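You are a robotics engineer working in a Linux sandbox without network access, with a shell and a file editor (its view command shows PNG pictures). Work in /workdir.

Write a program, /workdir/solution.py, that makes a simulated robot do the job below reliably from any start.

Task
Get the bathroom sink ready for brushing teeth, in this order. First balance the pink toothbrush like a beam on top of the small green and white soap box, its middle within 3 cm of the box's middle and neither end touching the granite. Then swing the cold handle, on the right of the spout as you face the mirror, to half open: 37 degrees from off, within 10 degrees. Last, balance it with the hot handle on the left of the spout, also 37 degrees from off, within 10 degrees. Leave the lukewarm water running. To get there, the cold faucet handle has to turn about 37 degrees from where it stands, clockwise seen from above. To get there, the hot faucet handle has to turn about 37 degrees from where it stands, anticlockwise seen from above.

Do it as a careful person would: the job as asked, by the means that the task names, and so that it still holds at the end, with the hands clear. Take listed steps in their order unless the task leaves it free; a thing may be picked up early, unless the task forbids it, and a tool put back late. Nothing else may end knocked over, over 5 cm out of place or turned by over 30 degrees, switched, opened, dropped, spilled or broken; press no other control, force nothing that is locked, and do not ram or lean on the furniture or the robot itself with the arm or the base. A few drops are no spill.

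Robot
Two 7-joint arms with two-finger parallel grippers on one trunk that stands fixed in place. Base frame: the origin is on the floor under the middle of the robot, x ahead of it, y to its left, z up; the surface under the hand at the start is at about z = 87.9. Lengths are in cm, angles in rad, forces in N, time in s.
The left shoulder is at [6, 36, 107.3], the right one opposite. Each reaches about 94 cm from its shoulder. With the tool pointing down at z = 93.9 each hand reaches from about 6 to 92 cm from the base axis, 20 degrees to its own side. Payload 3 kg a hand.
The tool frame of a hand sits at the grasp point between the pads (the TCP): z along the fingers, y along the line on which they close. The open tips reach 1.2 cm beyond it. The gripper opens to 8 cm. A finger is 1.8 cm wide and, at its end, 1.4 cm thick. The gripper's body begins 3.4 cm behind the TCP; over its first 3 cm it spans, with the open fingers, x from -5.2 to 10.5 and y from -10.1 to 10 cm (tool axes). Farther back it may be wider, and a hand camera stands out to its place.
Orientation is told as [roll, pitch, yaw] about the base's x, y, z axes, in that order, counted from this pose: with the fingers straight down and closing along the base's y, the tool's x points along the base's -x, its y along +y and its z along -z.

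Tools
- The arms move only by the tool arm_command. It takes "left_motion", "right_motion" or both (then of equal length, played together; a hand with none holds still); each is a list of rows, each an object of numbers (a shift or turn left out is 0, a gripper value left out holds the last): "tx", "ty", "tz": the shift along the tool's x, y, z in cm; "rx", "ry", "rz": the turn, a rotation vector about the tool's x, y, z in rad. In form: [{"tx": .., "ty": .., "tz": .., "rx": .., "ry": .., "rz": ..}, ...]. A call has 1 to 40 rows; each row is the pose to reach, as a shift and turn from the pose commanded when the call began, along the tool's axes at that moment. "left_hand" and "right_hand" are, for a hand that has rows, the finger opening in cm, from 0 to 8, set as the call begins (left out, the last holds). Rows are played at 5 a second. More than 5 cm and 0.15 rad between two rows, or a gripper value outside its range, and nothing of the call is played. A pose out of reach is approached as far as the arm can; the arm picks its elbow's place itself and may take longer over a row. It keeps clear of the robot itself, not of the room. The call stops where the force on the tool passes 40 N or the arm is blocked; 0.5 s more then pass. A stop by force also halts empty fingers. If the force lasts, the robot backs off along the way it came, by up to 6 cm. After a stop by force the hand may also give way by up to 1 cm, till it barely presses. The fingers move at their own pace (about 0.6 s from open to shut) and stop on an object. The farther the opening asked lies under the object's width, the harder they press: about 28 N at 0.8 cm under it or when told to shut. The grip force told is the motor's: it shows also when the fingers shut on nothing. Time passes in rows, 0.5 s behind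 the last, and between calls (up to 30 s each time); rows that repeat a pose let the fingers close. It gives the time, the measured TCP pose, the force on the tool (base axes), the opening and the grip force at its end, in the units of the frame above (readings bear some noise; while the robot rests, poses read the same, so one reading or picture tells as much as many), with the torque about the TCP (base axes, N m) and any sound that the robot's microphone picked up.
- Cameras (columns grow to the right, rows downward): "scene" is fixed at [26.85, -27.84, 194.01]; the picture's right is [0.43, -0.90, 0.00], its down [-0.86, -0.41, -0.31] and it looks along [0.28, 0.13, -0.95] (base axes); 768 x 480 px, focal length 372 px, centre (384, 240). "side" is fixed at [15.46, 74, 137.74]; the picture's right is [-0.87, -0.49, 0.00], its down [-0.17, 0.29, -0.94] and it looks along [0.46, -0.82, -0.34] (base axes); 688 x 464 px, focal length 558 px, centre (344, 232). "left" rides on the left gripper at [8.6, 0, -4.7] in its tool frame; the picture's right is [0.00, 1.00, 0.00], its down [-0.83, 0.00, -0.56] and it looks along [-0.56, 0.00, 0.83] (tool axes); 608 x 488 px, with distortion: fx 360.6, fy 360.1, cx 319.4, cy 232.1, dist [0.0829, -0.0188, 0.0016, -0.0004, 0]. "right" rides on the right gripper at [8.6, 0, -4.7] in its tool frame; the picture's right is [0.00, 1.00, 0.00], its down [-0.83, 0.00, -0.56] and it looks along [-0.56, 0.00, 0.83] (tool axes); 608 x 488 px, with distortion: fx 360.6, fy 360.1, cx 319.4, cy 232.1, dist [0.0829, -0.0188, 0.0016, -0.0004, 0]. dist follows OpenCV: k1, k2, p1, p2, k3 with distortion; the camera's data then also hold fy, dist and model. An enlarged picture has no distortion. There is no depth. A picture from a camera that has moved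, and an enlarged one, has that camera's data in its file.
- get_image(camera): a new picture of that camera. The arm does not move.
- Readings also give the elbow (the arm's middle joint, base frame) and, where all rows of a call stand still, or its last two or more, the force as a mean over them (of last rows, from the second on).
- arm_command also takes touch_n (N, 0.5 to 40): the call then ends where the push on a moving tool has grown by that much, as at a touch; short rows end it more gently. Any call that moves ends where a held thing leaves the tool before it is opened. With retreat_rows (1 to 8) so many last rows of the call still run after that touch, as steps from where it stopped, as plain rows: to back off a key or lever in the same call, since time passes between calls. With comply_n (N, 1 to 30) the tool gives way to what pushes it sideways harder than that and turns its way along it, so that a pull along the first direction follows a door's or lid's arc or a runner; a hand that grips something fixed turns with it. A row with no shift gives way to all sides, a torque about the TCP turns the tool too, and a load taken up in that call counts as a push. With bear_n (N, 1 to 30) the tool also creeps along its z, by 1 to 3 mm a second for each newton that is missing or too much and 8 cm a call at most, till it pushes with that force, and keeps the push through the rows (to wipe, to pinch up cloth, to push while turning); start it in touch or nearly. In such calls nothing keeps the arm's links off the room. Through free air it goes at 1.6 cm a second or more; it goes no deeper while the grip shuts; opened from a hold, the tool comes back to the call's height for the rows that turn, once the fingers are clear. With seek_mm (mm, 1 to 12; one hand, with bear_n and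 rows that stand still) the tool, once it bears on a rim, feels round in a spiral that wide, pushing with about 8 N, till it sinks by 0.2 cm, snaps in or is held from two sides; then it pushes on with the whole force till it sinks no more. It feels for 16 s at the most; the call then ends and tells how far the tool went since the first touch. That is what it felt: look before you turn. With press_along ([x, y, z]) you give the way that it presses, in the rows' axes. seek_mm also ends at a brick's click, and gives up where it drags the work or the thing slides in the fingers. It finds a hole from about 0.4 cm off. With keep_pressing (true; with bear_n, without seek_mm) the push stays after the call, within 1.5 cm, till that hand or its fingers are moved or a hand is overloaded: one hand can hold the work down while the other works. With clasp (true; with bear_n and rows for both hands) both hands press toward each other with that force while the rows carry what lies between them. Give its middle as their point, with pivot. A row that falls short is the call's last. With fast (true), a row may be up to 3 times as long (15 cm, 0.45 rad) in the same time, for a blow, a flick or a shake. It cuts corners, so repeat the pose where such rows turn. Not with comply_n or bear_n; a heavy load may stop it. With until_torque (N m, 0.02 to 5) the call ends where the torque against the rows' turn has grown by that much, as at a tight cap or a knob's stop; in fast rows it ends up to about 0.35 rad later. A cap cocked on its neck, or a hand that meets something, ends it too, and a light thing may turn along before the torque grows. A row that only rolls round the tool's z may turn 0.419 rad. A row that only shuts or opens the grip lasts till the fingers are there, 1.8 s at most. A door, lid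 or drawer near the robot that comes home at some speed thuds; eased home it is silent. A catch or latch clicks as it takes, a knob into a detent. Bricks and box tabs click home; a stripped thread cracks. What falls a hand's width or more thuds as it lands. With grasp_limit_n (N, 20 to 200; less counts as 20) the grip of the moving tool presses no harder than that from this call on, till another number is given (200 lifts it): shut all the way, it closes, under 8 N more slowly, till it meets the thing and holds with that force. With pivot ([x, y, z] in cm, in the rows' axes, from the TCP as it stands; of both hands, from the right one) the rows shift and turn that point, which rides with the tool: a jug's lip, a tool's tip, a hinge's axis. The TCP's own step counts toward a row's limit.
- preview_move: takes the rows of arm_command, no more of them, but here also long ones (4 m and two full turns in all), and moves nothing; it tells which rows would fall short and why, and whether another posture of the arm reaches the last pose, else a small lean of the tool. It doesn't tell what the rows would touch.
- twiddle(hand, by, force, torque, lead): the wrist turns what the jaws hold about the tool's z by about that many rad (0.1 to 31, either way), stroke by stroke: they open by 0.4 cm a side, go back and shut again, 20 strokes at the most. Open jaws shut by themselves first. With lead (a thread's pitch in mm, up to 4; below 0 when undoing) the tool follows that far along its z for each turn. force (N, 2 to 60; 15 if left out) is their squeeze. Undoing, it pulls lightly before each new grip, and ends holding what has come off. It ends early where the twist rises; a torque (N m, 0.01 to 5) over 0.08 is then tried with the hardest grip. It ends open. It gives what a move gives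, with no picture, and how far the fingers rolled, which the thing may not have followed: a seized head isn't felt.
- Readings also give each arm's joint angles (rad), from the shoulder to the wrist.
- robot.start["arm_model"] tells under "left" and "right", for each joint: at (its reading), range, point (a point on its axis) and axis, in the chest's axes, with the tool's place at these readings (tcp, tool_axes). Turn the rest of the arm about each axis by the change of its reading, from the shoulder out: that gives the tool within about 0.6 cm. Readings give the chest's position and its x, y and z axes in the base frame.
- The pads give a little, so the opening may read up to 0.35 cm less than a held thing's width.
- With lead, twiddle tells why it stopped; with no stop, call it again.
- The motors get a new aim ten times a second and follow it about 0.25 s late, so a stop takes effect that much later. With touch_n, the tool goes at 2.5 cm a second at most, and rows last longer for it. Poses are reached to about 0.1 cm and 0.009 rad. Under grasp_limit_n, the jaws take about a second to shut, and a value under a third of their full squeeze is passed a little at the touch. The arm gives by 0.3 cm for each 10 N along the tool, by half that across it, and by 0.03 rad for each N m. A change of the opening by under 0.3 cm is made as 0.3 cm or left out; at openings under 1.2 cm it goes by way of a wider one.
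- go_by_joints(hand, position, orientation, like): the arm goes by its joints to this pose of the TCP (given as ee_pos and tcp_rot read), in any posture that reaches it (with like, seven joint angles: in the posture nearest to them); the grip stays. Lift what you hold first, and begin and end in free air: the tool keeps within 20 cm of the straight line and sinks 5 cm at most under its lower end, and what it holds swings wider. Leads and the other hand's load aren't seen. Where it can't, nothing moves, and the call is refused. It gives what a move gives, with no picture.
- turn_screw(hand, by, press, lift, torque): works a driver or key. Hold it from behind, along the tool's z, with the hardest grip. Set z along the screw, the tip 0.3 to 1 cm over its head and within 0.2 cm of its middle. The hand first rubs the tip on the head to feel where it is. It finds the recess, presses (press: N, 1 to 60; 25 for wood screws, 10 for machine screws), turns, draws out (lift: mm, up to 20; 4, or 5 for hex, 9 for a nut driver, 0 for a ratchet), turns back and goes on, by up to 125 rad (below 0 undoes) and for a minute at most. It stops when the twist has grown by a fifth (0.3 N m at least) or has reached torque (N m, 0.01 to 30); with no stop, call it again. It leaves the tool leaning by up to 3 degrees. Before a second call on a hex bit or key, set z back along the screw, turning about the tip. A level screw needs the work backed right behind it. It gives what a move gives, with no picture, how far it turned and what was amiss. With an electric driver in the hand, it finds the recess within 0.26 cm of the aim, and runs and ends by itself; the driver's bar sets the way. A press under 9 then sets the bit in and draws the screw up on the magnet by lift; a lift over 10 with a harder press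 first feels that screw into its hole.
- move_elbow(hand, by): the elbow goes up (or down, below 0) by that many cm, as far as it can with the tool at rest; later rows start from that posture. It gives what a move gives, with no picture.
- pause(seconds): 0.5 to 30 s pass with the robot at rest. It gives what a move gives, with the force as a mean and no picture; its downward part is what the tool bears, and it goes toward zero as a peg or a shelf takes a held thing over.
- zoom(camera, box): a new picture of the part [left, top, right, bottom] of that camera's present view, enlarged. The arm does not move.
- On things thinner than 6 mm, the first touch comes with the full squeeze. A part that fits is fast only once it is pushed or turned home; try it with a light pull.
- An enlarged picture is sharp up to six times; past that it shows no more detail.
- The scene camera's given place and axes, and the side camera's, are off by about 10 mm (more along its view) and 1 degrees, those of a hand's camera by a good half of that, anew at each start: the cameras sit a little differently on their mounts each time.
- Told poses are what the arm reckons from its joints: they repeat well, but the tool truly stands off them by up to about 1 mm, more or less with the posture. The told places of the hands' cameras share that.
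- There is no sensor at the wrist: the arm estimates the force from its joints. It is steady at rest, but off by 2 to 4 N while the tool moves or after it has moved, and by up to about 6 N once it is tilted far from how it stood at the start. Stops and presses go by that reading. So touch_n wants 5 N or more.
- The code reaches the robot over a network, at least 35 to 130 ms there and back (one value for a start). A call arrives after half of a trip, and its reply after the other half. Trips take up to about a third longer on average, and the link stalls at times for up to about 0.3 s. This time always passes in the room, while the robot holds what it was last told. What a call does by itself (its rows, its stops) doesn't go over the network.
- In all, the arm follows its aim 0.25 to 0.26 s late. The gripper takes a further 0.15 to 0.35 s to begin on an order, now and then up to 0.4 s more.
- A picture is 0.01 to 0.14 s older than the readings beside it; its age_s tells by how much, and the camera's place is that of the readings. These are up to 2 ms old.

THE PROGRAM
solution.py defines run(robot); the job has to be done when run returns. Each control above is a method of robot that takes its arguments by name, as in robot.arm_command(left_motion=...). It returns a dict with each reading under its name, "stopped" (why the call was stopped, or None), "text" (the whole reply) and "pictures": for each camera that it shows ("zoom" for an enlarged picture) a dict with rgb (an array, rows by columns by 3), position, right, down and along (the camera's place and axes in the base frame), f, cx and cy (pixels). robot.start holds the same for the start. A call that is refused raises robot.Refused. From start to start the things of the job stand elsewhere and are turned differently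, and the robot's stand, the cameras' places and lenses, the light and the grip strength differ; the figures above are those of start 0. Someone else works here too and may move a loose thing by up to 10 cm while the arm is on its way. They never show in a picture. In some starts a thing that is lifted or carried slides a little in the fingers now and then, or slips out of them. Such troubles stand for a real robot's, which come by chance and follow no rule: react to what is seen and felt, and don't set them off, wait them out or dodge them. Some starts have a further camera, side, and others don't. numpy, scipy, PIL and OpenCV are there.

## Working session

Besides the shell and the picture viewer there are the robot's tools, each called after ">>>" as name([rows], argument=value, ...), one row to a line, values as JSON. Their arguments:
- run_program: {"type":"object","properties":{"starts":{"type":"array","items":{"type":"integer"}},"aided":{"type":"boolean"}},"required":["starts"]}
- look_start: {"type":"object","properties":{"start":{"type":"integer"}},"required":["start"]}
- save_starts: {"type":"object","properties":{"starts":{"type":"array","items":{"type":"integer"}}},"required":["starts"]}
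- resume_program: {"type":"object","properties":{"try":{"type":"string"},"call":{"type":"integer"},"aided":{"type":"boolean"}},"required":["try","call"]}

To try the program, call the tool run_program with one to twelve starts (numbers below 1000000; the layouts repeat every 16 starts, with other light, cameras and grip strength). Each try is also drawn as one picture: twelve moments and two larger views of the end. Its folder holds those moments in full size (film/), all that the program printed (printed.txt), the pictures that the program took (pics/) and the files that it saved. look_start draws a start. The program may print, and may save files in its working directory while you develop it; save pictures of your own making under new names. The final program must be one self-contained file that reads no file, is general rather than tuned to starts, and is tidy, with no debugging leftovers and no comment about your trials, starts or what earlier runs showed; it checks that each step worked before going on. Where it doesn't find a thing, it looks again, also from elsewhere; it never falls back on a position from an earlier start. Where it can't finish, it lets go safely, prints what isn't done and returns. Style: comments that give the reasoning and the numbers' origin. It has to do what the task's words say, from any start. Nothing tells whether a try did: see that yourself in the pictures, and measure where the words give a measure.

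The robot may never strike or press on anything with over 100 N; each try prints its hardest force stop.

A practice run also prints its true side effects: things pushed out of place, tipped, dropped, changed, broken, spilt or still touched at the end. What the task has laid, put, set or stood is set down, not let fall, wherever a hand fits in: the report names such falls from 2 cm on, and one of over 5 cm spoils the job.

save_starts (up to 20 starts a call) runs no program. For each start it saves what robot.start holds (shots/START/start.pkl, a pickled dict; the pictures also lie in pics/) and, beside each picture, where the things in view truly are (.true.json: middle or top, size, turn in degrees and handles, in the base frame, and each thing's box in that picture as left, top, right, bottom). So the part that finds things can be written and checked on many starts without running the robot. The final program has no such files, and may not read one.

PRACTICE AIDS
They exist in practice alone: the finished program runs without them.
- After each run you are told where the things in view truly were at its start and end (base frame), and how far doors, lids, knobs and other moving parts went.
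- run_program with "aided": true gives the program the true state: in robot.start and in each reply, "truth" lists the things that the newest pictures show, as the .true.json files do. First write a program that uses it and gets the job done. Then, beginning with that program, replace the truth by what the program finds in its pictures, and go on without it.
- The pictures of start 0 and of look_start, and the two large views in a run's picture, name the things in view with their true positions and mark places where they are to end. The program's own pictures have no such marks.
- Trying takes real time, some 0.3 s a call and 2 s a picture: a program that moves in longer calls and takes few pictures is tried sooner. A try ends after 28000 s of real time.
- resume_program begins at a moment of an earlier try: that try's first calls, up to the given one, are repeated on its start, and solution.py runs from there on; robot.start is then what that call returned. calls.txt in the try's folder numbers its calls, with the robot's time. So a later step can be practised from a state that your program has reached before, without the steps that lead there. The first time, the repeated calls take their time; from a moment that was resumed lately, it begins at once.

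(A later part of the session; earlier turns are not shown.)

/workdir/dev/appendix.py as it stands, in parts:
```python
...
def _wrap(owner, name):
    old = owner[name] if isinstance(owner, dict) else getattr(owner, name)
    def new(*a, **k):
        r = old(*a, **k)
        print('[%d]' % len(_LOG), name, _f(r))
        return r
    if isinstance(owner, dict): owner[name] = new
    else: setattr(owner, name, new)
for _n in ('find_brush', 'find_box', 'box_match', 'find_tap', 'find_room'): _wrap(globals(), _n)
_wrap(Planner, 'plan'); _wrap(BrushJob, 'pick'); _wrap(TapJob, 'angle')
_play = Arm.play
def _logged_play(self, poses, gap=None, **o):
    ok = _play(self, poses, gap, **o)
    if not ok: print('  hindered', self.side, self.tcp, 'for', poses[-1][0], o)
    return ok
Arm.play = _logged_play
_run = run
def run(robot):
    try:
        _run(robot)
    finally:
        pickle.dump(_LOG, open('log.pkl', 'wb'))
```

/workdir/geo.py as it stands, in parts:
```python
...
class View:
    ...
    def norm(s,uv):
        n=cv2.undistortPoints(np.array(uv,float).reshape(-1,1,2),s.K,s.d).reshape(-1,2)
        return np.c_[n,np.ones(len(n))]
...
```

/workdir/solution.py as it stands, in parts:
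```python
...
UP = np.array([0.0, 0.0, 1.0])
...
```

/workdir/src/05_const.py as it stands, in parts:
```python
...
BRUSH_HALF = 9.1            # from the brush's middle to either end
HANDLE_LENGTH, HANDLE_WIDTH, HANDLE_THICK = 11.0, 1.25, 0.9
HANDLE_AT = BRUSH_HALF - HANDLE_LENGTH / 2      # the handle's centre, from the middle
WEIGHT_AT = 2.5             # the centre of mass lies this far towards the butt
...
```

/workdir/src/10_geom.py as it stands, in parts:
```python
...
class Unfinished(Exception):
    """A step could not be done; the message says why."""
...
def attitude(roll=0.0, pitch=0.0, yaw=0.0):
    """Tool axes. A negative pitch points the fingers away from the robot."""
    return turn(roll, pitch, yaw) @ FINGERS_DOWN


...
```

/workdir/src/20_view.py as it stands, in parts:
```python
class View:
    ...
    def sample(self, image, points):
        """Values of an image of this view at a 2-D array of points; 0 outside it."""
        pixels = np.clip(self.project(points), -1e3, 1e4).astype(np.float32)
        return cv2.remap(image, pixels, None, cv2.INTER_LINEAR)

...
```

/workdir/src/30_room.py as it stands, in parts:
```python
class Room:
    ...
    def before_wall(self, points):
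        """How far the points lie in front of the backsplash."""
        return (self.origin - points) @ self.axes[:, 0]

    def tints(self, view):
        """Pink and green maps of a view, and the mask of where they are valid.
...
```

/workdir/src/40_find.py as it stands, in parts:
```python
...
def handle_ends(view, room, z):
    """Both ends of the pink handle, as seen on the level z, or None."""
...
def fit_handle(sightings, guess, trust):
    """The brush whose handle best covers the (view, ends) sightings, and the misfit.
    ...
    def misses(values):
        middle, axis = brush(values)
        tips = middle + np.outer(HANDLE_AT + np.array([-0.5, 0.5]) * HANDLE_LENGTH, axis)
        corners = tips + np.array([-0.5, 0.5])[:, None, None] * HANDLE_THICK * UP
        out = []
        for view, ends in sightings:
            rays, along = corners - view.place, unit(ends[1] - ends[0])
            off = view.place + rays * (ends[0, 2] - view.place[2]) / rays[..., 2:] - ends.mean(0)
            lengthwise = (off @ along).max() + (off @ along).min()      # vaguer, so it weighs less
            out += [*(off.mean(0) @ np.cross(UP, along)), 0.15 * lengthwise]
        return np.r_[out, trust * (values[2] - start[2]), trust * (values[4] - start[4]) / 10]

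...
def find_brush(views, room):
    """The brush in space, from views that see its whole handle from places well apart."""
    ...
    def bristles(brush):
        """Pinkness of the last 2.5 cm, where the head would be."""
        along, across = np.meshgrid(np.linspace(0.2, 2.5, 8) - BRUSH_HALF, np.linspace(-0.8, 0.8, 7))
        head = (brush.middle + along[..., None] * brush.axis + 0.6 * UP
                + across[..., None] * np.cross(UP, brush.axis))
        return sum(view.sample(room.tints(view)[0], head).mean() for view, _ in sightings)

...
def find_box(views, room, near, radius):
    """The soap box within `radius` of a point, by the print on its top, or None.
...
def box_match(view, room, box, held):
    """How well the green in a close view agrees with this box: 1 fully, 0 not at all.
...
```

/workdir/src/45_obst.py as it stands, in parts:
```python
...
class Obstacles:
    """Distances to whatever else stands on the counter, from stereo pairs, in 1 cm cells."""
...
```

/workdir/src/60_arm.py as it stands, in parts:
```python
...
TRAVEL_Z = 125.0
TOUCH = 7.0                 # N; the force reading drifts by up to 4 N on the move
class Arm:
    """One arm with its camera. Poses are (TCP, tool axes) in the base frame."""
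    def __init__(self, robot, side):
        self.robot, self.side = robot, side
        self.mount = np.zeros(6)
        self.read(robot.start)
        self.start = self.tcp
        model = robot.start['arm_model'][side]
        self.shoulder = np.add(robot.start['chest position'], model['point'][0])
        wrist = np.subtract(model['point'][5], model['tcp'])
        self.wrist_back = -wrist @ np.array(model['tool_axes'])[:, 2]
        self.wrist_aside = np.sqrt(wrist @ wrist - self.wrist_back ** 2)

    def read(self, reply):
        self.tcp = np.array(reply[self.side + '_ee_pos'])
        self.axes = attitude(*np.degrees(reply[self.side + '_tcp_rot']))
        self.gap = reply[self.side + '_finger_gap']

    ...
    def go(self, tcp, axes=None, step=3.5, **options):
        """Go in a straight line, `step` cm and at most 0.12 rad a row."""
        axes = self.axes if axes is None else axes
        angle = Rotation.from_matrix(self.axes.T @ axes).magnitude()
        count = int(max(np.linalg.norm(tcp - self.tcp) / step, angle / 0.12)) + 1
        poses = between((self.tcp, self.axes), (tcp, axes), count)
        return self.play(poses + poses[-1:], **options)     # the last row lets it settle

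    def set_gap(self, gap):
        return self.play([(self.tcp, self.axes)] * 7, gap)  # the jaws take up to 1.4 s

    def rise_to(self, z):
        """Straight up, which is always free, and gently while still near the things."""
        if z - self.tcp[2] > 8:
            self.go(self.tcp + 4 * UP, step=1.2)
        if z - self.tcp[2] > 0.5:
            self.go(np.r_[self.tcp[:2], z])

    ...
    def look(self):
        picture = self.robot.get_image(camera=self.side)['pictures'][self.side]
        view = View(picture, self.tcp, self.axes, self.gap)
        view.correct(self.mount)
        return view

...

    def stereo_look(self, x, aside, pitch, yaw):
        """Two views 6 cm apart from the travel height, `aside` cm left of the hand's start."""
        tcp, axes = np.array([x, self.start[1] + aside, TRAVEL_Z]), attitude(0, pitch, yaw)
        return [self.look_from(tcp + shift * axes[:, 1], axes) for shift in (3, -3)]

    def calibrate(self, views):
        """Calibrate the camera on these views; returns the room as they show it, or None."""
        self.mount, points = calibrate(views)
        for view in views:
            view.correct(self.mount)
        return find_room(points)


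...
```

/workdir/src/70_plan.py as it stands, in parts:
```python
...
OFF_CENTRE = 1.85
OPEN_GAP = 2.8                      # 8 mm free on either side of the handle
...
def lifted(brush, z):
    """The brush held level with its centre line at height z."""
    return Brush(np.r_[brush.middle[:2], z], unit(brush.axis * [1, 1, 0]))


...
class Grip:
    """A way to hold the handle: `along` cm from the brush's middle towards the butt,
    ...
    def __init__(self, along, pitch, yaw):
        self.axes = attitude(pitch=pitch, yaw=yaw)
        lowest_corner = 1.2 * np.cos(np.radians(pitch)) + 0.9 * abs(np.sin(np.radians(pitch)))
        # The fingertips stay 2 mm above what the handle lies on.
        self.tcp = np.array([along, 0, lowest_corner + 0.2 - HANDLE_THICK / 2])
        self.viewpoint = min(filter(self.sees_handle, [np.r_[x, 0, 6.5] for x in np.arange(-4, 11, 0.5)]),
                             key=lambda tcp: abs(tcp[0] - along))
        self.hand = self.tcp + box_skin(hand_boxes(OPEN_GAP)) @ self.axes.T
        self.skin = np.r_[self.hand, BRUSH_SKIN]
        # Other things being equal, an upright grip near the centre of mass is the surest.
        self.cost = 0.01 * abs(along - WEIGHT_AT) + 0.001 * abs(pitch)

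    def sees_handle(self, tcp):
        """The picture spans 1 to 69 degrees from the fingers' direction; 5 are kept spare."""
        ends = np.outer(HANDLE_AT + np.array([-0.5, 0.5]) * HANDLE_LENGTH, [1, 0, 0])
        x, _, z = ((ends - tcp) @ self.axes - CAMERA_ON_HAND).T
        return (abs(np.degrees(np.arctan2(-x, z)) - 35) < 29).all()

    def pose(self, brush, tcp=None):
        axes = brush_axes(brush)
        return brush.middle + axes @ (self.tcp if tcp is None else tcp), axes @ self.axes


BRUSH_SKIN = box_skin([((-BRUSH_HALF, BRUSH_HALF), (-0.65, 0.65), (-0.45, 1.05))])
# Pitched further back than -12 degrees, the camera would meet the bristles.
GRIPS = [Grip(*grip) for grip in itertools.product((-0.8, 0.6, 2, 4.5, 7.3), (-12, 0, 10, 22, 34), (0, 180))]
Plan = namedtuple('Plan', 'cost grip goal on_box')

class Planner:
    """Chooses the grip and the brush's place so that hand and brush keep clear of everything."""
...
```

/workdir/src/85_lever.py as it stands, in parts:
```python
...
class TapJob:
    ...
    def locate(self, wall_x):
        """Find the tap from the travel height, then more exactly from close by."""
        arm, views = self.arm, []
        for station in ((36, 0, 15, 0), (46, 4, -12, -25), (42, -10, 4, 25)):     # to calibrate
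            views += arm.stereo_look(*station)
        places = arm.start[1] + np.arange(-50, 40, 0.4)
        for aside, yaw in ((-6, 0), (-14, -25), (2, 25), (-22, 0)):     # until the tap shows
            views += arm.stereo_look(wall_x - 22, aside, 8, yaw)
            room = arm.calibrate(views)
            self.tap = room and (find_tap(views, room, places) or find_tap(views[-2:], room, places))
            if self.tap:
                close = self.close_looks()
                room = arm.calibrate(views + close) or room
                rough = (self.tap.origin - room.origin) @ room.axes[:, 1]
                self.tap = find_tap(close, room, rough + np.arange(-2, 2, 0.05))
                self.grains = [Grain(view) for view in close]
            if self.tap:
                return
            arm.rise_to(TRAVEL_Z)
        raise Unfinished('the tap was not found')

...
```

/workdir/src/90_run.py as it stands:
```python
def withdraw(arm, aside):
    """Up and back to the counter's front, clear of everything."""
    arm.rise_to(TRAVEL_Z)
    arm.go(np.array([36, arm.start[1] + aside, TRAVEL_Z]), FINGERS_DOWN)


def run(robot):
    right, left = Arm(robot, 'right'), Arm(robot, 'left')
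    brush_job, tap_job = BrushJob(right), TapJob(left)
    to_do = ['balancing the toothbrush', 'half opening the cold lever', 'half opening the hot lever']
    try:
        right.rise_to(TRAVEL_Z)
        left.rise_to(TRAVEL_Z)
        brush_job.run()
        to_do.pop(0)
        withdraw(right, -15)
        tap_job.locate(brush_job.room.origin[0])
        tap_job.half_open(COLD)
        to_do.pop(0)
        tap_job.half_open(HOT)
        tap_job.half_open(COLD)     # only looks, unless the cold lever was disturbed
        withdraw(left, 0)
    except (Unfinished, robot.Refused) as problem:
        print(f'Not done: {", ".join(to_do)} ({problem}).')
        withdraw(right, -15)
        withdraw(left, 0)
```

```bash
cd /workdir; python3 - <<'EOF'
s=open('src/70_plan.py').read()
s=s.replace("""# Pitched further back than -12 degrees, the camera would meet the bristles.
GRIPS = [Grip(*grip) for grip in itertools.product((-0.8, 0.6, 2, 4.5, 7.3), (-12, 0, 10, 22, 34), (0, 180))]
""","""# The first place is on the neck. Pitched back beyond -12, the camera would meet the bristles.
GRIPS = [Grip(*grip) for grip in itertools.product((-4.3, -0.8, 0.6, 2, 4.5, 7.3), (-12, 0, 10, 22, 34), (0, 180))]
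""")
s=s.replace("""        self.cost = 0.01 * abs(along - WEIGHT_AT) + 0.001 * abs(pitch)
""","""        self.cost = 0.01 * abs(along - WEIGHT_AT) + 0.001 * abs(pitch) + 0.4 * (along < HANDLE_FROM)
""").replace("an upright grip near the centre of mass is the surest.","the surest grip is upright, on the handle, near the weight.")
s=s.replace("np.arange(-4, 11, 0.5)","np.arange(-5, 11, 0.5)")
s=s.replace("np.outer(HANDLE_AT + np.array([-0.5, 0.5]) * HANDLE_LENGTH, [1, 0, 0])","np.outer([HANDLE_FROM, BRUSH_HALF], [1, 0, 0])")
open('src/70_plan.py','w').write(s)
s=open('src/05_const.py').read()
s=s.replace("HANDLE_AT = BRUSH_HALF - HANDLE_LENGTH / 2      # the handle's centre, from the middle","HANDLE_FROM = BRUSH_HALF - HANDLE_LENGTH        # where the handle begins, from the middle\nHANDLE_AT = BRUSH_HALF - HANDLE_LENGTH / 2      # and its centre")
open('src/05_const.py','w').write(s)
s=open('src/40_find.py').read()
s=s.replace("np.outer(HANDLE_AT + np.array([-0.5, 0.5]) * HANDLE_LENGTH, axis)","np.outer([HANDLE_FROM, BRUSH_HALF], axis)")
open('src/40_find.py','w').write(s)
s=open('src/60_arm.py').read()
s=s.replace('''    def stereo_look(self, x, aside, pitch, yaw):
        """Two views 6 cm apart from the travel height, `aside` cm left of the hand's start."""
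        tcp, axes = np.array([x, self.start[1] + aside, TRAVEL_Z]), attitude(0, pitch, yaw)
''','''    def stereo_look(self, x, y, pitch, yaw):
        """Two views 6 cm apart, from the travel height."""
        tcp, axes = np.array([x, y, TRAVEL_Z]), attitude(0, pitch, yaw)
''').replace("        self.start = self.tcp\n","        self.start_y = self.tcp[1]\n")
open('src/60_arm.py','w').write(s)
s=open('src/85_lever.py').read()
s=s.replace("""        for station in ((36, 0, 15, 0), (46, 4, -12, -25), (42, -10, 4, 25)):     # to calibrate
            views += arm.stereo_look(*station)
        places = arm.start[1] +""","""        for x, y, pitch, yaw in ((36, 0, 15, 0), (46, 4, -12, -25), (42, -10, 4, 25)):    # to calibrate
            views += arm.stereo_look(x, arm.start_y + y, pitch, yaw)
        places = arm.start_y +""").replace("""        for aside, yaw in ((-6, 0), (-14, -25), (2, 25), (-22, 0)):     # until the tap shows
            views += arm.stereo_look(wall_x - 22, aside, 8, yaw)""","""        for y, yaw in ((-6, 0), (-14, -25), (2, 25), (-22, 0)):     # until the tap shows
            views += arm.stereo_look(wall_x - 22, arm.start_y + y, 8, yaw)""")
open('src/85_lever.py','w').write(s)
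s=open('src/90_run.py').read()
s=s.replace("arm.start[1]","arm.start_y")
open('src/90_run.py','w').write(s)
EOF
cat > src/80_brush.py <<'EOF'
ATTEMPTS = 8                # the brush may be moved, slip out or need a second grip


class BrushJob:
    """Step one, by the right hand: look, take the brush, lay it on the box, look again."""

    def __init__(self, arm):
        self.arm, self.room = arm, None
        self.grips = list(GRIPS)
        self.doubted = None     # the box, as last expected in vain from close by

    def run(self):
        arm, problem = self.arm, 'the counter and its backsplash were not found'
        for attempt in range(ATTEMPTS + 1):     # the last one only looks
            views = self.survey(arm.start_y + (0, 4, -4, 0, 8, -8)[attempt % 6])
            if self.room is None:
                continue
            brush = find_brush(views, self.room)
            box = find_box(views, self.room, (self.room.origin[0] - 30, arm.start_y - 20), 40)
            if brush is None or box is None:
                problem = f'the {"soap box" if box is None else "toothbrush"} was not found'
                continue
            # Late on, 3 cm sideways will do rather than handling the brush once more.
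            if self.balanced(brush, box, OFF_CENTRE if attempt < ATTEMPTS / 2 else 2.7):
                return
            problem = 'the toothbrush does not lie well on the box'
            if attempt == ATTEMPTS:
                break
            # Straight down over the brush the camera looks through the room that the hand needs.
            x = np.clip(brush.middle[0] + 8, 42, self.room.origin[0] - 16)
            views += arm.stereo_look(x, brush.middle[1], 20, 0)
            planner = Planner(arm, self.room, Obstacles(views, self.room, brush, box), box)
            plan = planner.plan(brush, self.grips)
            if plan is None:
                problem = 'no clear way was found for the hand'
                continue
            self.transfer(planner, brush, plan)
            arm.rise_to(TRAVEL_Z)
        raise Unfinished(problem)

    def survey(self, from_y):
        """Stereo pairs of the counter right of `from_y`, differently turned so that
        they also calibrate the camera."""
        arm, views = self.arm, []
        for x, y, pitch, yaw in ((36, -4, 15, -15), (46, -12, -15, -25), (38, -24, 10, 25), (42, -28, 30, -10)):
            views += arm.stereo_look(x, from_y + y, pitch, yaw)
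        room = self.room or arm.calibrate(views)
        if room:                # and one near the wall, now that its place is known
            views += arm.stereo_look(room.origin[0] - 24, from_y - 18, 8, 0)
            self.room = self.room or arm.calibrate(views)
        return views

    def balanced(self, brush, box, off_centre):
        """Level on the box's top, near its middle, and both ends free of the backsplash."""
        ends = brush.middle + np.outer([-BRUSH_HALF, BRUSH_HALF], brush.axis)
        corner = HANDLE_WIDTH / 2 * abs(brush.axis @ self.room.axes[:, 1])
        return (abs(ends[:, 2] - box.top[2] - HANDLE_THICK / 2).max() < 0.8
                and np.linalg.norm((brush.middle - box.top)[:2]) < off_centre
                and self.room.before_wall(ends).min() > corner + 0.2)

    def holding(self):
        return 0.4 < self.arm.gap < 1.7         # the neck is 0.7 cm wide, the handle 1.25

    def transfer(self, planner, brush, plan):
        """One go at moving the brush. It ends with the fingers open, whatever happens."""
        arm, grip = self.arm, plan.grip
        brush = self.pick(grip, brush)
        if brush is None:
            return
        high = max(arm.tcp[2] - grip.pose(brush)[0][2], 0)  # if the counter stopped the fingers early
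        place = lifted(brush, planner.lying_z)
        over_start, over_goal = lifted(brush, planner.carry_z), lifted(plan.goal, planner.carry_z)
        try:
            if (self.carry(grip, over_start, step=1.2) and self.carry(grip, over_goal)
                    and (not plan.on_box or self.box_in_place(planner.box, over_goal))):
                place = plan.goal
            elif self.holding():    # back to where it came from
                self.carry(grip, over_start)
        finally:
            if self.holding():      # short rows and a touch stop: it is set down, not dropped
                z = grip.pose(place)[0][2] + high + 0.05
                arm.go(np.r_[arm.tcp[:2], z], step=0.35, touch_n=TOUCH)
            arm.set_gap(OPEN_GAP)

    def pick(self, grip, brush):
        """Take the brush; returns it as taken, or None if it was not where expected."""
        arm = self.arm
        tcp, axes = grip.pose(brush, grip.viewpoint)
        if not (arm.go(np.r_[tcp[:2], TRAVEL_Z], axes, gap=OPEN_GAP) and arm.go(tcp, axes, touch_n=TOUCH + 3)):
            self.grips.remove(grip)     # something is in this grip's way after all
            return None
        for _ in range(3):      # until a close look agrees: someone may have moved it meanwhile
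            view = arm.look()
            ends = handle_ends(view, self.room, brush.middle[2])
            if ends is None:
                return None
            expected, brush = brush, fit_handle([(view, ends)], brush, 100)[0]
            moved = (np.linalg.norm(brush.middle - expected.middle)
                     + BRUSH_HALF * np.linalg.norm(brush.axis - expected.axis))
            if moved < 0.6:
                break
            if moved > 2 or not arm.go(*grip.pose(brush, grip.viewpoint)):  # the plan no longer holds
                return None

        tcp, axes = grip.pose(brush)
        if not arm.go(tcp + 1.6 * UP, axes, step=1.5, touch_n=TOUCH + 3):
            return None
        if not arm.go(tcp, axes, step=0.35, touch_n=TOUCH):
            if abs(arm.tcp - tcp).max() > 0.6:          # on something, rather than on the counter
                return None
            arm.go(arm.tcp + 0.15 * UP)
        view = arm.look()
        along = max(grip.tcp[0], HANDLE_FROM + 1.1) + np.linspace(-0.8, 0.8, 9)
        if view.sample(self.room.tints(view)[0], brush.middle + along[None, :, None] * brush.axis).mean() < 0.5:
            return None         # no pink between the pads
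        arm.set_gap(0)
        if self.holding():
            return brush
        arm.set_gap(OPEN_GAP)
        return None

    def carry(self, grip, place, step=2.0):
        """Bring the held brush to this place; False if hindered or if it slipped out."""
        return self.arm.go(*grip.pose(place), step=step) and self.holding()

    def box_in_place(self, box, held):
        """Whether the box is still under the brush; someone may have moved it meanwhile."""
        if self.doubted and np.linalg.norm(box.top - self.doubted.top) < 0.7:
            return True         # a full survey has since found it where it was
        if box_match(self.arm.look(), self.room, box, held) > 0.8:      # 1 cm off scores 0.8
            return True
        self.doubted = box
        return False


EOF
python3 - <<'EOF'
s=open('/workdir/dev/appendix.py').read()
a=s.index("_play = Arm.play");b=s.index("_run = run")
s=s[:a]+'''_play = Arm.play
_read = Arm.read
def _logged_read(self, reply):
    self.last = reply.get('stopped'); _read(self, reply)
Arm.read = _logged_read
def _logged_play(self, poses, gap=None, **o):
    ok = _play(self, poses, gap, **o)
    if not ok: print('  hindered', self.side, self.tcp, 'for', poses[-1][0], o, self.last)
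    return ok
Arm.play = _logged_play
'''+s[b:]
s=s.replace("'box_match', 'find_tap', 'find_room')","'box_match')")
s=s.replace("_wrap(Planner, 'plan'); _wrap(BrushJob, 'pick'); _wrap(TapJob, 'angle')","_wrap(Planner, 'plan'); _wrap(BrushJob, 'pick')")
open('/workdir/dev/appendix.py','w').write(s)
EOF
sh build.sh dev
```

```text
1109 solution.py
```

>>> run_program(starts=[28,29,30,44,46])

```text
start 28: the program ran to its end; ended at 164 s after 108 calls; force stops 0; side effects: none; picture: runs/012_start28/film.png
truly, at the start (base frame, cm): pink toothbrush middle [54.0, -41.0, 88.6], turned -180.0 degrees; bar soap box middle [71.3, -37.9, 89.5], turned 166.0 degrees; cold faucet handle middle [72.7, 21.2, 94.4], turned to 0.0 degrees (shut 0.0, open 75.0); hot faucet handle middle [72.7, 34.0, 94.4], turned to 0.0 degrees (shut 0.0, open 75.0); orange washcloth middle [38.5, -12.2, 89.0], its own corners [[47.5, -2.1, 88.2], [45.9, -1.8, 88.7], [45.9, -1.5, 89.3], [47.6, -3.7, 89.7]], 27% lying open; mini hair clip jaw middle [51.5, -4.2, 88.4], turned to -0.0 degrees (shut 0.0, open 55.0); mini hair clip middle [51.9, -4.4, 88.4], turned -110.0 degrees; mini hair clip jaw middle [55.0, -9.0, 88.4], turned to -0.0 degrees (shut 0.0, open 55.0); mini hair clip middle [55.0, -9.4, 88.4], turned -170.0 degrees; blue soap pump middle [69.7, 12.1, 107.2], slid to -0.0 (shut 0.0, open 1.3); tall plastic cup middle [66.5, -7.6, 96.3], turned -125.0 degrees; lilac soap pump middle [73.4, 2.9, 104.4], slid to -0.0 (shut 0.0, open 1.3); blue soap bottle middle [70.2, 11.5, 96.1], turned -145.0 degrees; bathroom spray trigger middle [59.3, 56.8, 108.7], turned to -0.0 degrees (shut 0.0, open 22.0); sink drain lift rod middle [75.9, 27.6, 95.1], slid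 to -0.0 (shut 0.0, open 2.4); lilac soap bottle middle [74.0, 2.4, 94.7], turned -130.0 degrees
truly, at the end (base frame, cm): pink toothbrush middle [69.9, -37.6, 91.8], turned 138.0 degrees; bar soap box middle [71.3, -37.9, 89.5], turned 166.0 degrees; cold faucet handle middle [72.0, 21.5, 94.4], turned to 36.8 degrees (shut 0.0, open 75.0); hot faucet handle middle [72.0, 33.7, 94.4], turned to 39.1 degrees (shut 0.0, open 75.0); orange washcloth middle [38.5, -12.2, 89.0], its own corners [[47.5, -2.1, 88.2], [45.9, -1.8, 88.7], [45.9, -1.5, 89.3], [47.6, -3.7, 89.7]], 27% lying open; blue soap pump middle [69.7, 12.1, 107.2], slid to -0.0 (shut 0.0, open 1.3); mini hair clip middle [55.0, -9.4, 88.4], turned -170.0 degrees; mini hair clip jaw middle [55.0, -9.0, 88.4], turned to -0.0 degrees (shut 0.0, open 55.0); mini hair clip jaw middle [51.5, -4.2, 88.4], turned to -0.0 degrees (shut 0.0, open 55.0); mini hair clip middle [51.9, -4.4, 88.4], turned -110.0 degrees; bathroom spray trigger middle [59.3, 56.8, 108.7], turned to -0.0 degrees (shut 0.0, open 22.0); tall plastic cup middle [66.5, -7.6, 96.3], turned -125.0 degrees
truly, parts that move: cold faucet handle turns from 0 (shut) to 75 (open) degrees: 0 at the start, 0 to 36.8 on the way, 36.8 at the end; hot faucet handle turns from 0 (shut) to 75 (open) degrees: 0 at the start, 0 to 39.1 on the way, 39.1 at the end; mini hair clip jaw turns from 0 (shut) to 55 (open) degrees: -0 at the start, -0 to -0 on the way, -0 at the end; mini hair clip jaw turns from 0 (shut) to 55 (open) degrees: -0 at the start, -0 to -0 on the way, -0 at the end; blue soap pump slides from 0 (shut) to 13 (open) mm: -0 at the start, -0 to -0 on the way, -0 at the end; lilac soap pump slides from 0 (shut) to 13 (open) mm: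 -0 at the start, -0 to -0 on the way, -0 at the end; bathroom spray trigger turns from 0 (shut) to 22 (open) degrees: -0 at the start, -0 to -0 on the way, -0 at the end; sink drain lift rod slides from 0 (shut) to 24 (open) mm: -0 at the start, -0 to -0 on the way, -0 at the end
[10] find_brush Brush[ 53.93 -41.19  88.39] h0.0 p-0.0
[10] find_box Box[ 71.38 -38.07  91.14] 168
[12] plan 0.69 Grip-0.8 z[ 0.21  0.   -0.98] cam-1 Brush[ 69.86 -37.69  91.59] h-42.0 p-0.0 True
[14] pick Brush[ 53.97 -41.13  88.39] h0.0 p-0.0
[15] box_match 0.95
[25] find_brush Brush[ 69.98 -37.86  91.59] h-42.0 p0.0
[25] find_box Box[ 71.38 -38.07  91.14] 168

start 29: the program ran to its end; ended at 170 s after 109 calls; force stops 0; side effects: none; picture: runs/012_start29/film.png
truly, at the start (base frame, cm): pink toothbrush middle [48.0, -35.9, 88.6], turned -180.0 degrees; bar soap box middle [62.5, -19.5, 89.5], turned -77.0 degrees; cold faucet handle middle [67.7, 26.2, 94.4], turned to 0.0 degrees (shut 0.0, open 75.0); hot faucet handle middle [67.7, 39.0, 94.4], turned to 0.0 degrees (shut 0.0, open 75.0); tall plastic cup middle [61.5, -2.6, 96.3], turned -125.0 degrees; lilac soap pump middle [68.4, 7.9, 104.4], slid to -0.0 (shut 0.0, open 1.3); mini hair clip middle [50.0, -4.4, 88.4], turned -170.0 degrees; mini hair clip jaw middle [50.0, -4.0, 88.4], turned to -0.0 degrees (shut 0.0, open 55.0); mini hair clip middle [46.9, 0.6, 88.4], turned -110.0 degrees; mini hair clip jaw middle [46.5, 0.8, 88.4], turned to -0.0 degrees (shut 0.0, open 55.0); blue soap pump middle [64.7, 17.1, 107.2], slid to -0.0 (shut 0.0, open 1.3); lilac soap bottle middle [69.0, 7.4, 94.7], turned -130.0 degrees; bathroom spray trigger middle [54.3, 61.8, 108.7], turned to -0.0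 degrees (shut 0.0, open 22.0); blue soap bottle middle [65.2, 16.5, 96.1], turned -145.0 degrees; orange washcloth middle [33.5, -7.2, 89.0], its own corners [[42.5, 2.9, 88.2], [40.9, 3.2, 88.7], [40.9, 3.5, 89.3], [42.6, 1.3, 89.7]], 27% lying open; sink drain lift rod middle [70.9, 32.6, 95.1], slid to -0.0 (shut 0.0, open 2.4)
truly, at the end (base frame, cm): pink toothbrush middle [61.9, -19.7, 91.8], turned -138.0 degrees; bar soap box middle [62.5, -19.5, 89.5], turned -77.0 degrees; cold faucet handle middle [67.0, 26.5, 94.4], turned to 37.4 degrees (shut 0.0, open 75.0); hot faucet handle middle [67.0, 38.7, 94.4], turned to 37.9 degrees (shut 0.0, open 75.0); bathroom spray trigger middle [54.3, 61.8, 108.7], turned to -0.0 degrees (shut 0.0, open 22.0); orange washcloth middle [33.5, -7.2, 89.0], its own corners [[42.5, 2.9, 88.2], [40.9, 3.2, 88.7], [40.9, 3.5, 89.3], [42.6, 1.3, 89.7]], 27% lying open; wipes tub lid middle [45.7, 72.7, 109.4], turned to -0.0 degrees (shut 0.0, open 120.0); blue soap pump middle [64.7, 17.1, 107.2], slid to -0.0 (shut 0.0, open 1.3); mini hair clip middle [50.0, -4.4, 88.4], turned -170.0 degrees; tall plastic cup middle [61.5, -2.6, 96.3], turned -125.0 degrees; mini hair clip jaw middle [50.0, -4.0, 88.4], turned to -0.0 degrees (shut 0.0, open 55.0); mini hair clip jaw middle [46.5, 0.8, 88.4], turned to -0.0 degrees (shut 0.0, open 55.0); mini hair clip middle [46.9, 0.6, 88.4], turned -110.0 degrees; paper towel roll middle [53.4, -51.4, 102.3], turned -180.0 degrees; bathroom spray middle [56.2, 65.0, 100.9], turned -30.0 degrees; wipes tub middle [45.8, 72.7, 98.4], turned -80.0 degrees
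truly, parts that move: cold faucet handle turns from 0 (shut) to 75 (open) degrees: 0 at the start, 0 to 37.4 on the way, 37.4 at the end; hot faucet handle turns from 0 (shut) to 75 (open) degrees: 0 at the start, 0 to 37.9 on the way, 37.9 at the end; lilac soap pump slides from 0 (shut) to 13 (open) mm: -0 at the start, -0 to -0 on the way, -0 at the end; mini hair clip jaw turns from 0 (shut) to 55 (open) degrees: -0 at the start, -0 to -0 on the way, -0 at the end; mini hair clip jaw turns from 0 (shut) to 55 (open) degrees: -0 at the start, -0 to -0 on the way, -0 at the end; blue soap pump slides from 0 (shut) to 13 (open) mm: -0 at the start, -0 to -0 on the way, -0 at the end; bathroom spray trigger turns from 0 (shut) to 22 (open) degrees: -0 at the start, -0 to -0 on the way, -0 at the end; sink drain lift rod slides from 0 (shut) to 24 (open) mm: -0 at the start, -0 to -0 on the way, -0 at the end
[10] find_brush Brush[ 47.87 -35.75  88.26] h0.2 p-0.0
[10] find_box Box[ 62.4  -19.46  91.01] 282
[12] plan 0.20 Grip0.6 z[ 0.21  0.   -0.98] cam-1 Brush[ 61.64 -19.84  91.46] h42.2 p0.0 True
[14] pick Brush[ 47.78 -35.78  88.26] h0.1 p-0.0
[15] box_match 0.99
[25] find_brush Brush[ 61.87 -19.55  91.46] h41.9 p0.0
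[25] find_box Box[ 62.4  -19.46  91.01] 282

start 30: the program ran to its end; ended at 216 s after 138 calls; force stops 0; side effects: none; picture: runs/012_start30/film.png
truly, at the start (base frame, cm): pink toothbrush middle [48.9, -64.3, 88.6], turned 180.0 degrees; bar soap box middle [63.5, -57.5, 89.5], turned 30.0 degrees; cold faucet handle middle [67.7, -3.8, 94.4], turned to 0.0 degrees (shut 0.0, open 75.0); hot faucet handle middle [67.7, 9.0, 94.4], turned to 0.0 degrees (shut 0.0, open 75.0); blue soap pump middle [64.7, -12.9, 107.2], slid to -0.0 (shut 0.0, open 1.3); lilac soap pump middle [68.4, -22.1, 104.4], slid to -0.0 (shut 0.0, open 1.3); tall plastic cup middle [61.5, -32.6, 96.3], turned -125.0 degrees; mini hair clip jaw middle [46.5, -29.2, 88.4], turned to -0.0 degrees (shut 0.0, open 55.0); mini hair clip middle [46.8, -29.4, 88.4], turned -110.0 degrees; mini hair clip jaw middle [49.9, -34.0, 88.4], turned to -0.0 degrees (shut 0.0, open 55.0); mini hair clip middle [50.0, -34.4, 88.4], turned -170.0 degrees; orange washcloth middle [33.5, -37.3, 89.0], its own corners [[42.5, -27.1, 88.2], [40.9, -26.8, 88.7], [40.9, -26.5, 89.3], [42.6, -28.7, 89.7]], 27% lying open; blue soap bottle middle [65.2, -13.5, 96.1], turned -145.0 degrees; lilac soap bottle middle [69.0, -22.6, 94.7], turned -130.0 degrees; bathroom spray trigger middle [54.4, 31.8, 108.7], turned to -0.0 degrees (shut 0.0, open 22.0); wipes tub lid middle [45.7, 42.7, 109.4], turned to -0.0 degrees (shut 0.0, open 120.0)
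truly, at the end (base frame, cm): pink toothbrush middle [63.0, -57.9, 91.8], turned -152.0 degrees; bar soap box middle [63.5, -57.5, 89.5], turned 30.0 degrees; cold faucet handle middle [67.1, -3.6, 94.4], turned to 33.2 degrees (shut 0.0, open 75.0); hot faucet handle middle [67.0, 8.7, 94.4], turned to 37.0 degrees (shut 0.0, open 75.0); orange washcloth middle [33.5, -37.3, 89.0], its own corners [[42.5, -27.1, 88.2], [40.9, -26.8, 88.7], [40.9, -26.5, 89.3], [42.6, -28.7, 89.7]], 27% lying open; bathroom spray trigger middle [54.4, 31.8, 108.7], turned to -0.0 degrees (shut 0.0, open 22.0); blue soap pump middle [64.7, -12.9, 107.2], slid to -0.0 (shut 0.0, open 1.3); tall plastic cup middle [61.5, -32.6, 96.3], turned -125.0 degrees; mini hair clip middle [50.0, -34.4, 88.4], turned -170.0 degrees; mini hair clip jaw middle [49.9, -34.0, 88.4], turned to -0.0 degrees (shut 0.0, open 55.0); mini hair clip jaw middle [46.5, -29.2, 88.4], turned to -0.0 degrees (shut 0.0, open 55.0); mini hair clip middle [46.8, -29.4, 88.4], turned -110.0 degrees; wipes tub lid middle [45.7, 42.7, 109.4], turned to -0.0 degrees (shut 0.0, open 120.0); lilac soap pump middle [68.4, -22.1, 104.4], slid to -0.0 (shut 0.0, open 1.3)
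truly, parts that move: cold faucet handle turns from 0 (shut) to 75 (open) degrees: 0 at the start, 0 to 33.2 on the way, 33.2 at the end; hot faucet handle turns from 0 (shut) to 75 (open) degrees: 0 at the start, 0 to 37 on the way, 37 at the end; blue soap pump slides from 0 (shut) to 13 (open) mm: -0 at the start, -0 to -0 on the way, -0 at the end; lilac soap pump slides from 0 (shut) to 13 (open) mm: -0 at the start, -0 to -0 on the way, -0 at the end; mini hair clip jaw turns from 0 (shut) to 55 (open) degrees: -0 at the start, -0 to -0 on the way, -0 at the end; mini hair clip jaw turns from 0 (shut) to 55 (open) degrees: -0 at the start, -0 to -0 on the way, -0 at the end; bathroom spray trigger turns from 0 (shut) to 22 (open) degrees: -0 at the start, -0 to -0 on the way, -0 at the end; wipes tub lid turns from 0 (shut) to 120 (open) degrees: -0 at the start, -0 to -0 on the way, -0 at the end
[10] find_brush Brush[ 48.87 -64.35  88.35] h-0.1 p-0.0
[10] find_box Box[ 63.52 -57.59  91.1 ] 30
[12] plan 0.16 Grip0.6 z[ 0.  0. -1.] cam-1 Brush[ 62.76 -57.97  91.55] h29.9 p0.0 True
[13] pick None
[23] find_brush Brush[ 47.16 -56.86  88.35] h4.7 p-0.0
[23] find_box Box[ 63.52 -57.59  91.1 ] 30
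[25] plan 0.15 Grip2.0 z[ 0.21  0.   -0.98] cam-1 Brush[ 62.76 -57.97  91.55] h28.7 p0.0 True
[27] pick Brush[ 47.05 -56.83  88.35] h4.6 p-0.0
[28] box_match 0.99
[38] find_brush Brush[ 63.11 -57.92  91.55] h28.5 p-0.0
[38] find_box Box[ 63.52 -57.59  91.1 ] 30

start 44: the program ran to its end; ended at 280 s after 177 calls; force stops 0; side effects: none; picture: runs/012_start44/film.png
truly, at the start (base frame, cm): pink toothbrush middle [54.0, -41.0, 88.6], turned -180.0 degrees; bar soap box middle [71.3, -37.9, 89.5], turned 166.0 degrees; cold faucet handle middle [72.7, 21.2, 94.4], turned to 0.0 degrees (shut 0.0, open 75.0); hot faucet handle middle [72.7, 34.0, 94.4], turned to 0.0 degrees (shut 0.0, open 75.0); blue soap pump middle [69.7, 12.1, 107.2], slid to -0.0 (shut 0.0, open 1.3); tall plastic cup middle [66.5, -7.6, 96.3], turned -125.0 degrees; mini hair clip jaw middle [51.5, -4.2, 88.4], turned to -0.0 degrees (shut 0.0, open 55.0); mini hair clip middle [51.9, -4.4, 88.4], turned -110.0 degrees; mini hair clip jaw middle [55.0, -9.0, 88.4], turned to -0.0 degrees (shut 0.0, open 55.0); mini hair clip middle [55.0, -9.4, 88.4], turned -170.0 degrees; orange washcloth middle [38.5, -12.2, 89.0], its own corners [[47.5, -2.1, 88.2], [45.9, -1.8, 88.7], [45.9, -1.5, 89.3], [47.6, -3.7, 89.7]], 27% lying open; lilac soap pump middle [73.4, 2.9, 104.4], slid to -0.0 (shut 0.0, open 1.3); bathroom spray trigger middle [59.3, 56.8, 108.7], turned to -0.0 degrees (shut 0.0, open 22.0); sink drain lift rod middle [75.9, 27.6, 95.1], slid to -0.0 (shut 0.0, open 2.4); blue soap bottle middle [70.2, 11.5, 96.1], turned -145.0 degrees; lilac soap bottle middle [74.0, 2.4, 94.7], turned -130.0 degrees
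truly, at the end (base frame, cm): pink toothbrush middle [69.8, -38.4, 91.8], turned -139.0 degrees; bar soap box middle [71.3, -37.9, 89.5], turned 166.0 degrees; cold faucet handle middle [72.0, 21.5, 94.4], turned to 36.5 degrees (shut 0.0, open 75.0); hot faucet handle middle [72.0, 33.7, 94.4], turned to 39.7 degrees (shut 0.0, open 75.0); orange washcloth middle [38.5, -12.2, 89.0], its own corners [[47.5, -2.1, 88.2], [45.9, -1.8, 88.7], [45.9, -1.5, 89.3], [47.6, -3.7, 89.7]], 27% lying open; blue soap pump middle [69.7, 12.1, 107.2], slid to -0.0 (shut 0.0, open 1.3); bathroom spray trigger middle [59.3, 56.8, 108.7], turned to -0.0 degrees (shut 0.0, open 22.0); mini hair clip middle [55.0, -9.4, 88.4], turned -170.0 degrees; mini hair clip jaw middle [51.5, -4.2, 88.4], turned to -0.0 degrees (shut 0.0, open 55.0); mini hair clip middle [51.9, -4.4, 88.4], turned -110.0 degrees
truly, parts that move: cold faucet handle turns from 0 (shut) to 75 (open) degrees: 0 at the start, 0 to 36.5 on the way, 36.5 at the end; hot faucet handle turns from 0 (shut) to 75 (open) degrees: 0 at the start, 0 to 39.7 on the way, 39.7 at the end; blue soap pump slides from 0 (shut) to 13 (open) mm: -0 at the start, -0 to -0 on the way, -0 at the end; mini hair clip jaw turns from 0 (shut) to 55 (open) degrees: -0 at the start, -0 to -0 on the way, -0 at the end; mini hair clip jaw turns from 0 (shut) to 55 (open) degrees: -0 at the start, -0 to -0 on the way, -0 at the end; lilac soap pump slides from 0 (shut) to 13 (open) mm: -0 at the start, -0 to -0 on the way, -0 at the end; bathroom spray trigger turns from 0 (shut) to 22 (open) degrees: -0 at the start, -0 to -0 on the way, -0 at the end; sink drain lift rod slides from 0 (shut) to 24 (open) mm: -0 at the start, -0 to -0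 on the way, -0 at the end
[10] find_brush Brush[ 53.92 -41.1   88.29] h0.3 p-0.0
[10] find_box Box[ 71.27 -38.06  91.04] 168
[12] plan 0.61 Grip-0.8 z[ 0.21  0.   -0.98] cam-1 Brush[ 69.75 -37.68  91.49] h-41.7 p-0.0 True
[13] pick None
[23] find_brush Brush[ 49.73 -32.33  88.29] h4.3 p-0.0
[23] find_box Box[ 71.27 -38.06  91.04] 168
[25] plan 0.54 Grip-0.8 z[ 0.21  0.   -0.98] cam-1 Brush[ 69.75 -38.44  91.49] h40.3 p0.0 True
[27] pick Brush[ 49.76 -32.26  88.29] h4.4 p-0.0
[28] box_match 0.79
  hindered right [ 49.02 -32.45  92.8 ] for [ 48.95 -32.45  89.45] {'touch_n': 7.0} stopped in row 4 (right hand): the held thing left the tool; the commanded pose is now the measured one
[38] find_brush Brush[ 49.64 -32.49  88.29] h4.5 p-0.0
[38] find_box Box[ 71.27 -38.06  91.04] 168
[40] plan 0.54 Grip-0.8 z[ 0.21  0.   -0.98] cam-1 Brush[ 69.75 -38.44  91.49] h40.5 p0.0 True
[42] pick Brush[ 49.63 -32.42  88.29] h4.5 p-0.0
[52] find_brush Brush[ 69.75 -38.39  91.49] h40.4 p0.0
[52] find_box Box[ 71.27 -38.06  91.04] 168

start 46: the program ran to its end; ended at 163 s after 109 calls; force stops 0; side effects: none; picture: runs/012_start46/film.png
truly, at the start (base frame, cm): pink toothbrush middle [48.9, -64.3, 88.6], turned -180.0 degrees; bar soap box middle [63.5, -57.5, 89.5], turned 30.0 degrees; cold faucet handle middle [67.7, -3.8, 94.4], turned to 0.0 degrees (shut 0.0, open 75.0); hot faucet handle middle [67.7, 9.0, 94.4], turned to 0.0 degrees (shut 0.0, open 75.0); tall plastic cup middle [61.5, -32.6, 96.3], turned -125.0 degrees; mini hair clip middle [46.9, -29.4, 88.4], turned -110.0 degrees; mini hair clip jaw middle [46.5, -29.2, 88.4], turned to -0.0 degrees (shut 0.0, open 55.0); mini hair clip jaw middle [50.0, -34.0, 88.4], turned to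 -0.0 degrees (shut 0.0, open 55.0); mini hair clip middle [50.0, -34.4, 88.4], turned -170.0 degrees; lilac soap pump middle [68.4, -22.1, 104.4], slid to -0.0 (shut 0.0, open 1.3); blue soap pump middle [64.7, -12.9, 107.2], slid to -0.0 (shut 0.0, open 1.3); orange washcloth middle [33.5, -37.2, 89.0], its own corners [[42.5, -27.1, 88.2], [40.9, -26.8, 88.7], [40.9, -26.5, 89.3], [42.6, -28.7, 89.7]], 27% lying open; bathroom spray trigger middle [54.3, 31.8, 108.7], turned to -0.0 degrees (shut 0.0, open 22.0); lilac soap bottle middle [69.0, -22.6, 94.7], turned -130.0 degrees; blue soap bottle middle [65.2, -13.5, 96.1], turned -145.0 degrees; sink drain lift rod middle [70.9, 2.6, 95.1], slid to -0.0 (shut 0.0, open 2.4)
truly, at the end (base frame, cm): pink toothbrush middle [62.7, -57.9, 91.8], turned -150.0 degrees; bar soap box middle [63.5, -57.5, 89.5], turned 30.0 degrees; cold faucet handle middle [67.0, -3.5, 94.4], turned to 38.7 degrees (shut 0.0, open 75.0); hot faucet handle middle [67.0, 8.7, 94.4], turned to 36.6 degrees (shut 0.0, open 75.0); bathroom spray trigger middle [54.3, 31.8, 108.7], turned to -0.0 degrees (shut 0.0, open 22.0); blue soap pump middle [64.7, -12.9, 107.2], slid to -0.0 (shut 0.0, open 1.3); orange washcloth middle [33.5, -37.2, 89.0], its own corners [[42.5, -27.1, 88.2], [40.9, -26.8, 88.7], [40.9, -26.5, 89.3], [42.6, -28.7, 89.7]], 27% lying open; sink drain lift rod middle [70.9, 2.6, 95.1], slid to -0.0 (shut 0.0, open 2.4); bathroom spray middle [56.2, 35.0, 100.9], turned -30.0 degrees; blue soap bottle middle [65.2, -13.5, 96.1], turned -145.0 degrees; mini hair clip middle [50.0, -34.4, 88.4], turned -170.0 degrees; tall plastic cup middle [61.5, -32.6, 96.3], turned -125.0 degrees; mini hair clip jaw middle [50.0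, -34.0, 88.4], turned to -0.0 degrees (shut 0.0, open 55.0); lilac soap pump middle [68.4, -22.1, 104.4], slid to -0.0 (shut 0.0, open 1.3); mini hair clip jaw middle [46.5, -29.2, 88.4], turned to -0.0 degrees (shut 0.0, open 55.0); mini hair clip middle [46.9, -29.4, 88.4], turned -110.0 degrees
truly, parts that move: cold faucet handle turns from 0 (shut) to 75 (open) degrees: 0 at the start, 0 to 38.7 on the way, 38.7 at the end; hot faucet handle turns from 0 (shut) to 75 (open) degrees: 0 at the start, 0 to 36.6 on the way, 36.6 at the end; mini hair clip jaw turns from 0 (shut) to 55 (open) degrees: -0 at the start, -0 to -0 on the way, -0 at the end; mini hair clip jaw turns from 0 (shut) to 55 (open) degrees: -0 at the start, -0 to -0 on the way, -0 at the end; lilac soap pump slides from 0 (shut) to 13 (open) mm: -0 at the start, -0 to -0 on the way, -0 at the end; blue soap pump slides from 0 (shut) to 13 (open) mm: -0 at the start, -0 to -0 on the way, -0 at the end; bathroom spray trigger turns from 0 (shut) to 22 (open) degrees: -0 at the start, -0 to -0 on the way, -0 at the end; sink drain lift rod slides from 0 (shut) to 24 (open) mm: -0 at the start, -0 to -0 on the way, -0 at the end
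[10] find_brush Brush[ 48.97 -64.32  88.44] h-0.1 p0.0
[10] find_box Box[ 63.53 -57.54  91.19] 30
[12] plan 0.16 Grip0.6 z[ 0.  0. -1.] cam-1 Brush[ 62.77 -57.92  91.64] h29.9 p0.0 True
[14] pick Brush[ 48.9  -64.32  88.44] h-0.1 p0.0
[15] box_match 0.99
[25] find_brush Brush[ 62.92 -57.88  91.64] h29.8 p0.0
[25] find_box Box[ 63.53 -57.54  91.19] 30
  hindered left [ 46.58   6.64 125.  ] for [ 36.     4.96 125.  ] {} stopped in row 6 (left hand): the arm was blocked (forearm on something outside); the commanded pose is now the measured one
```

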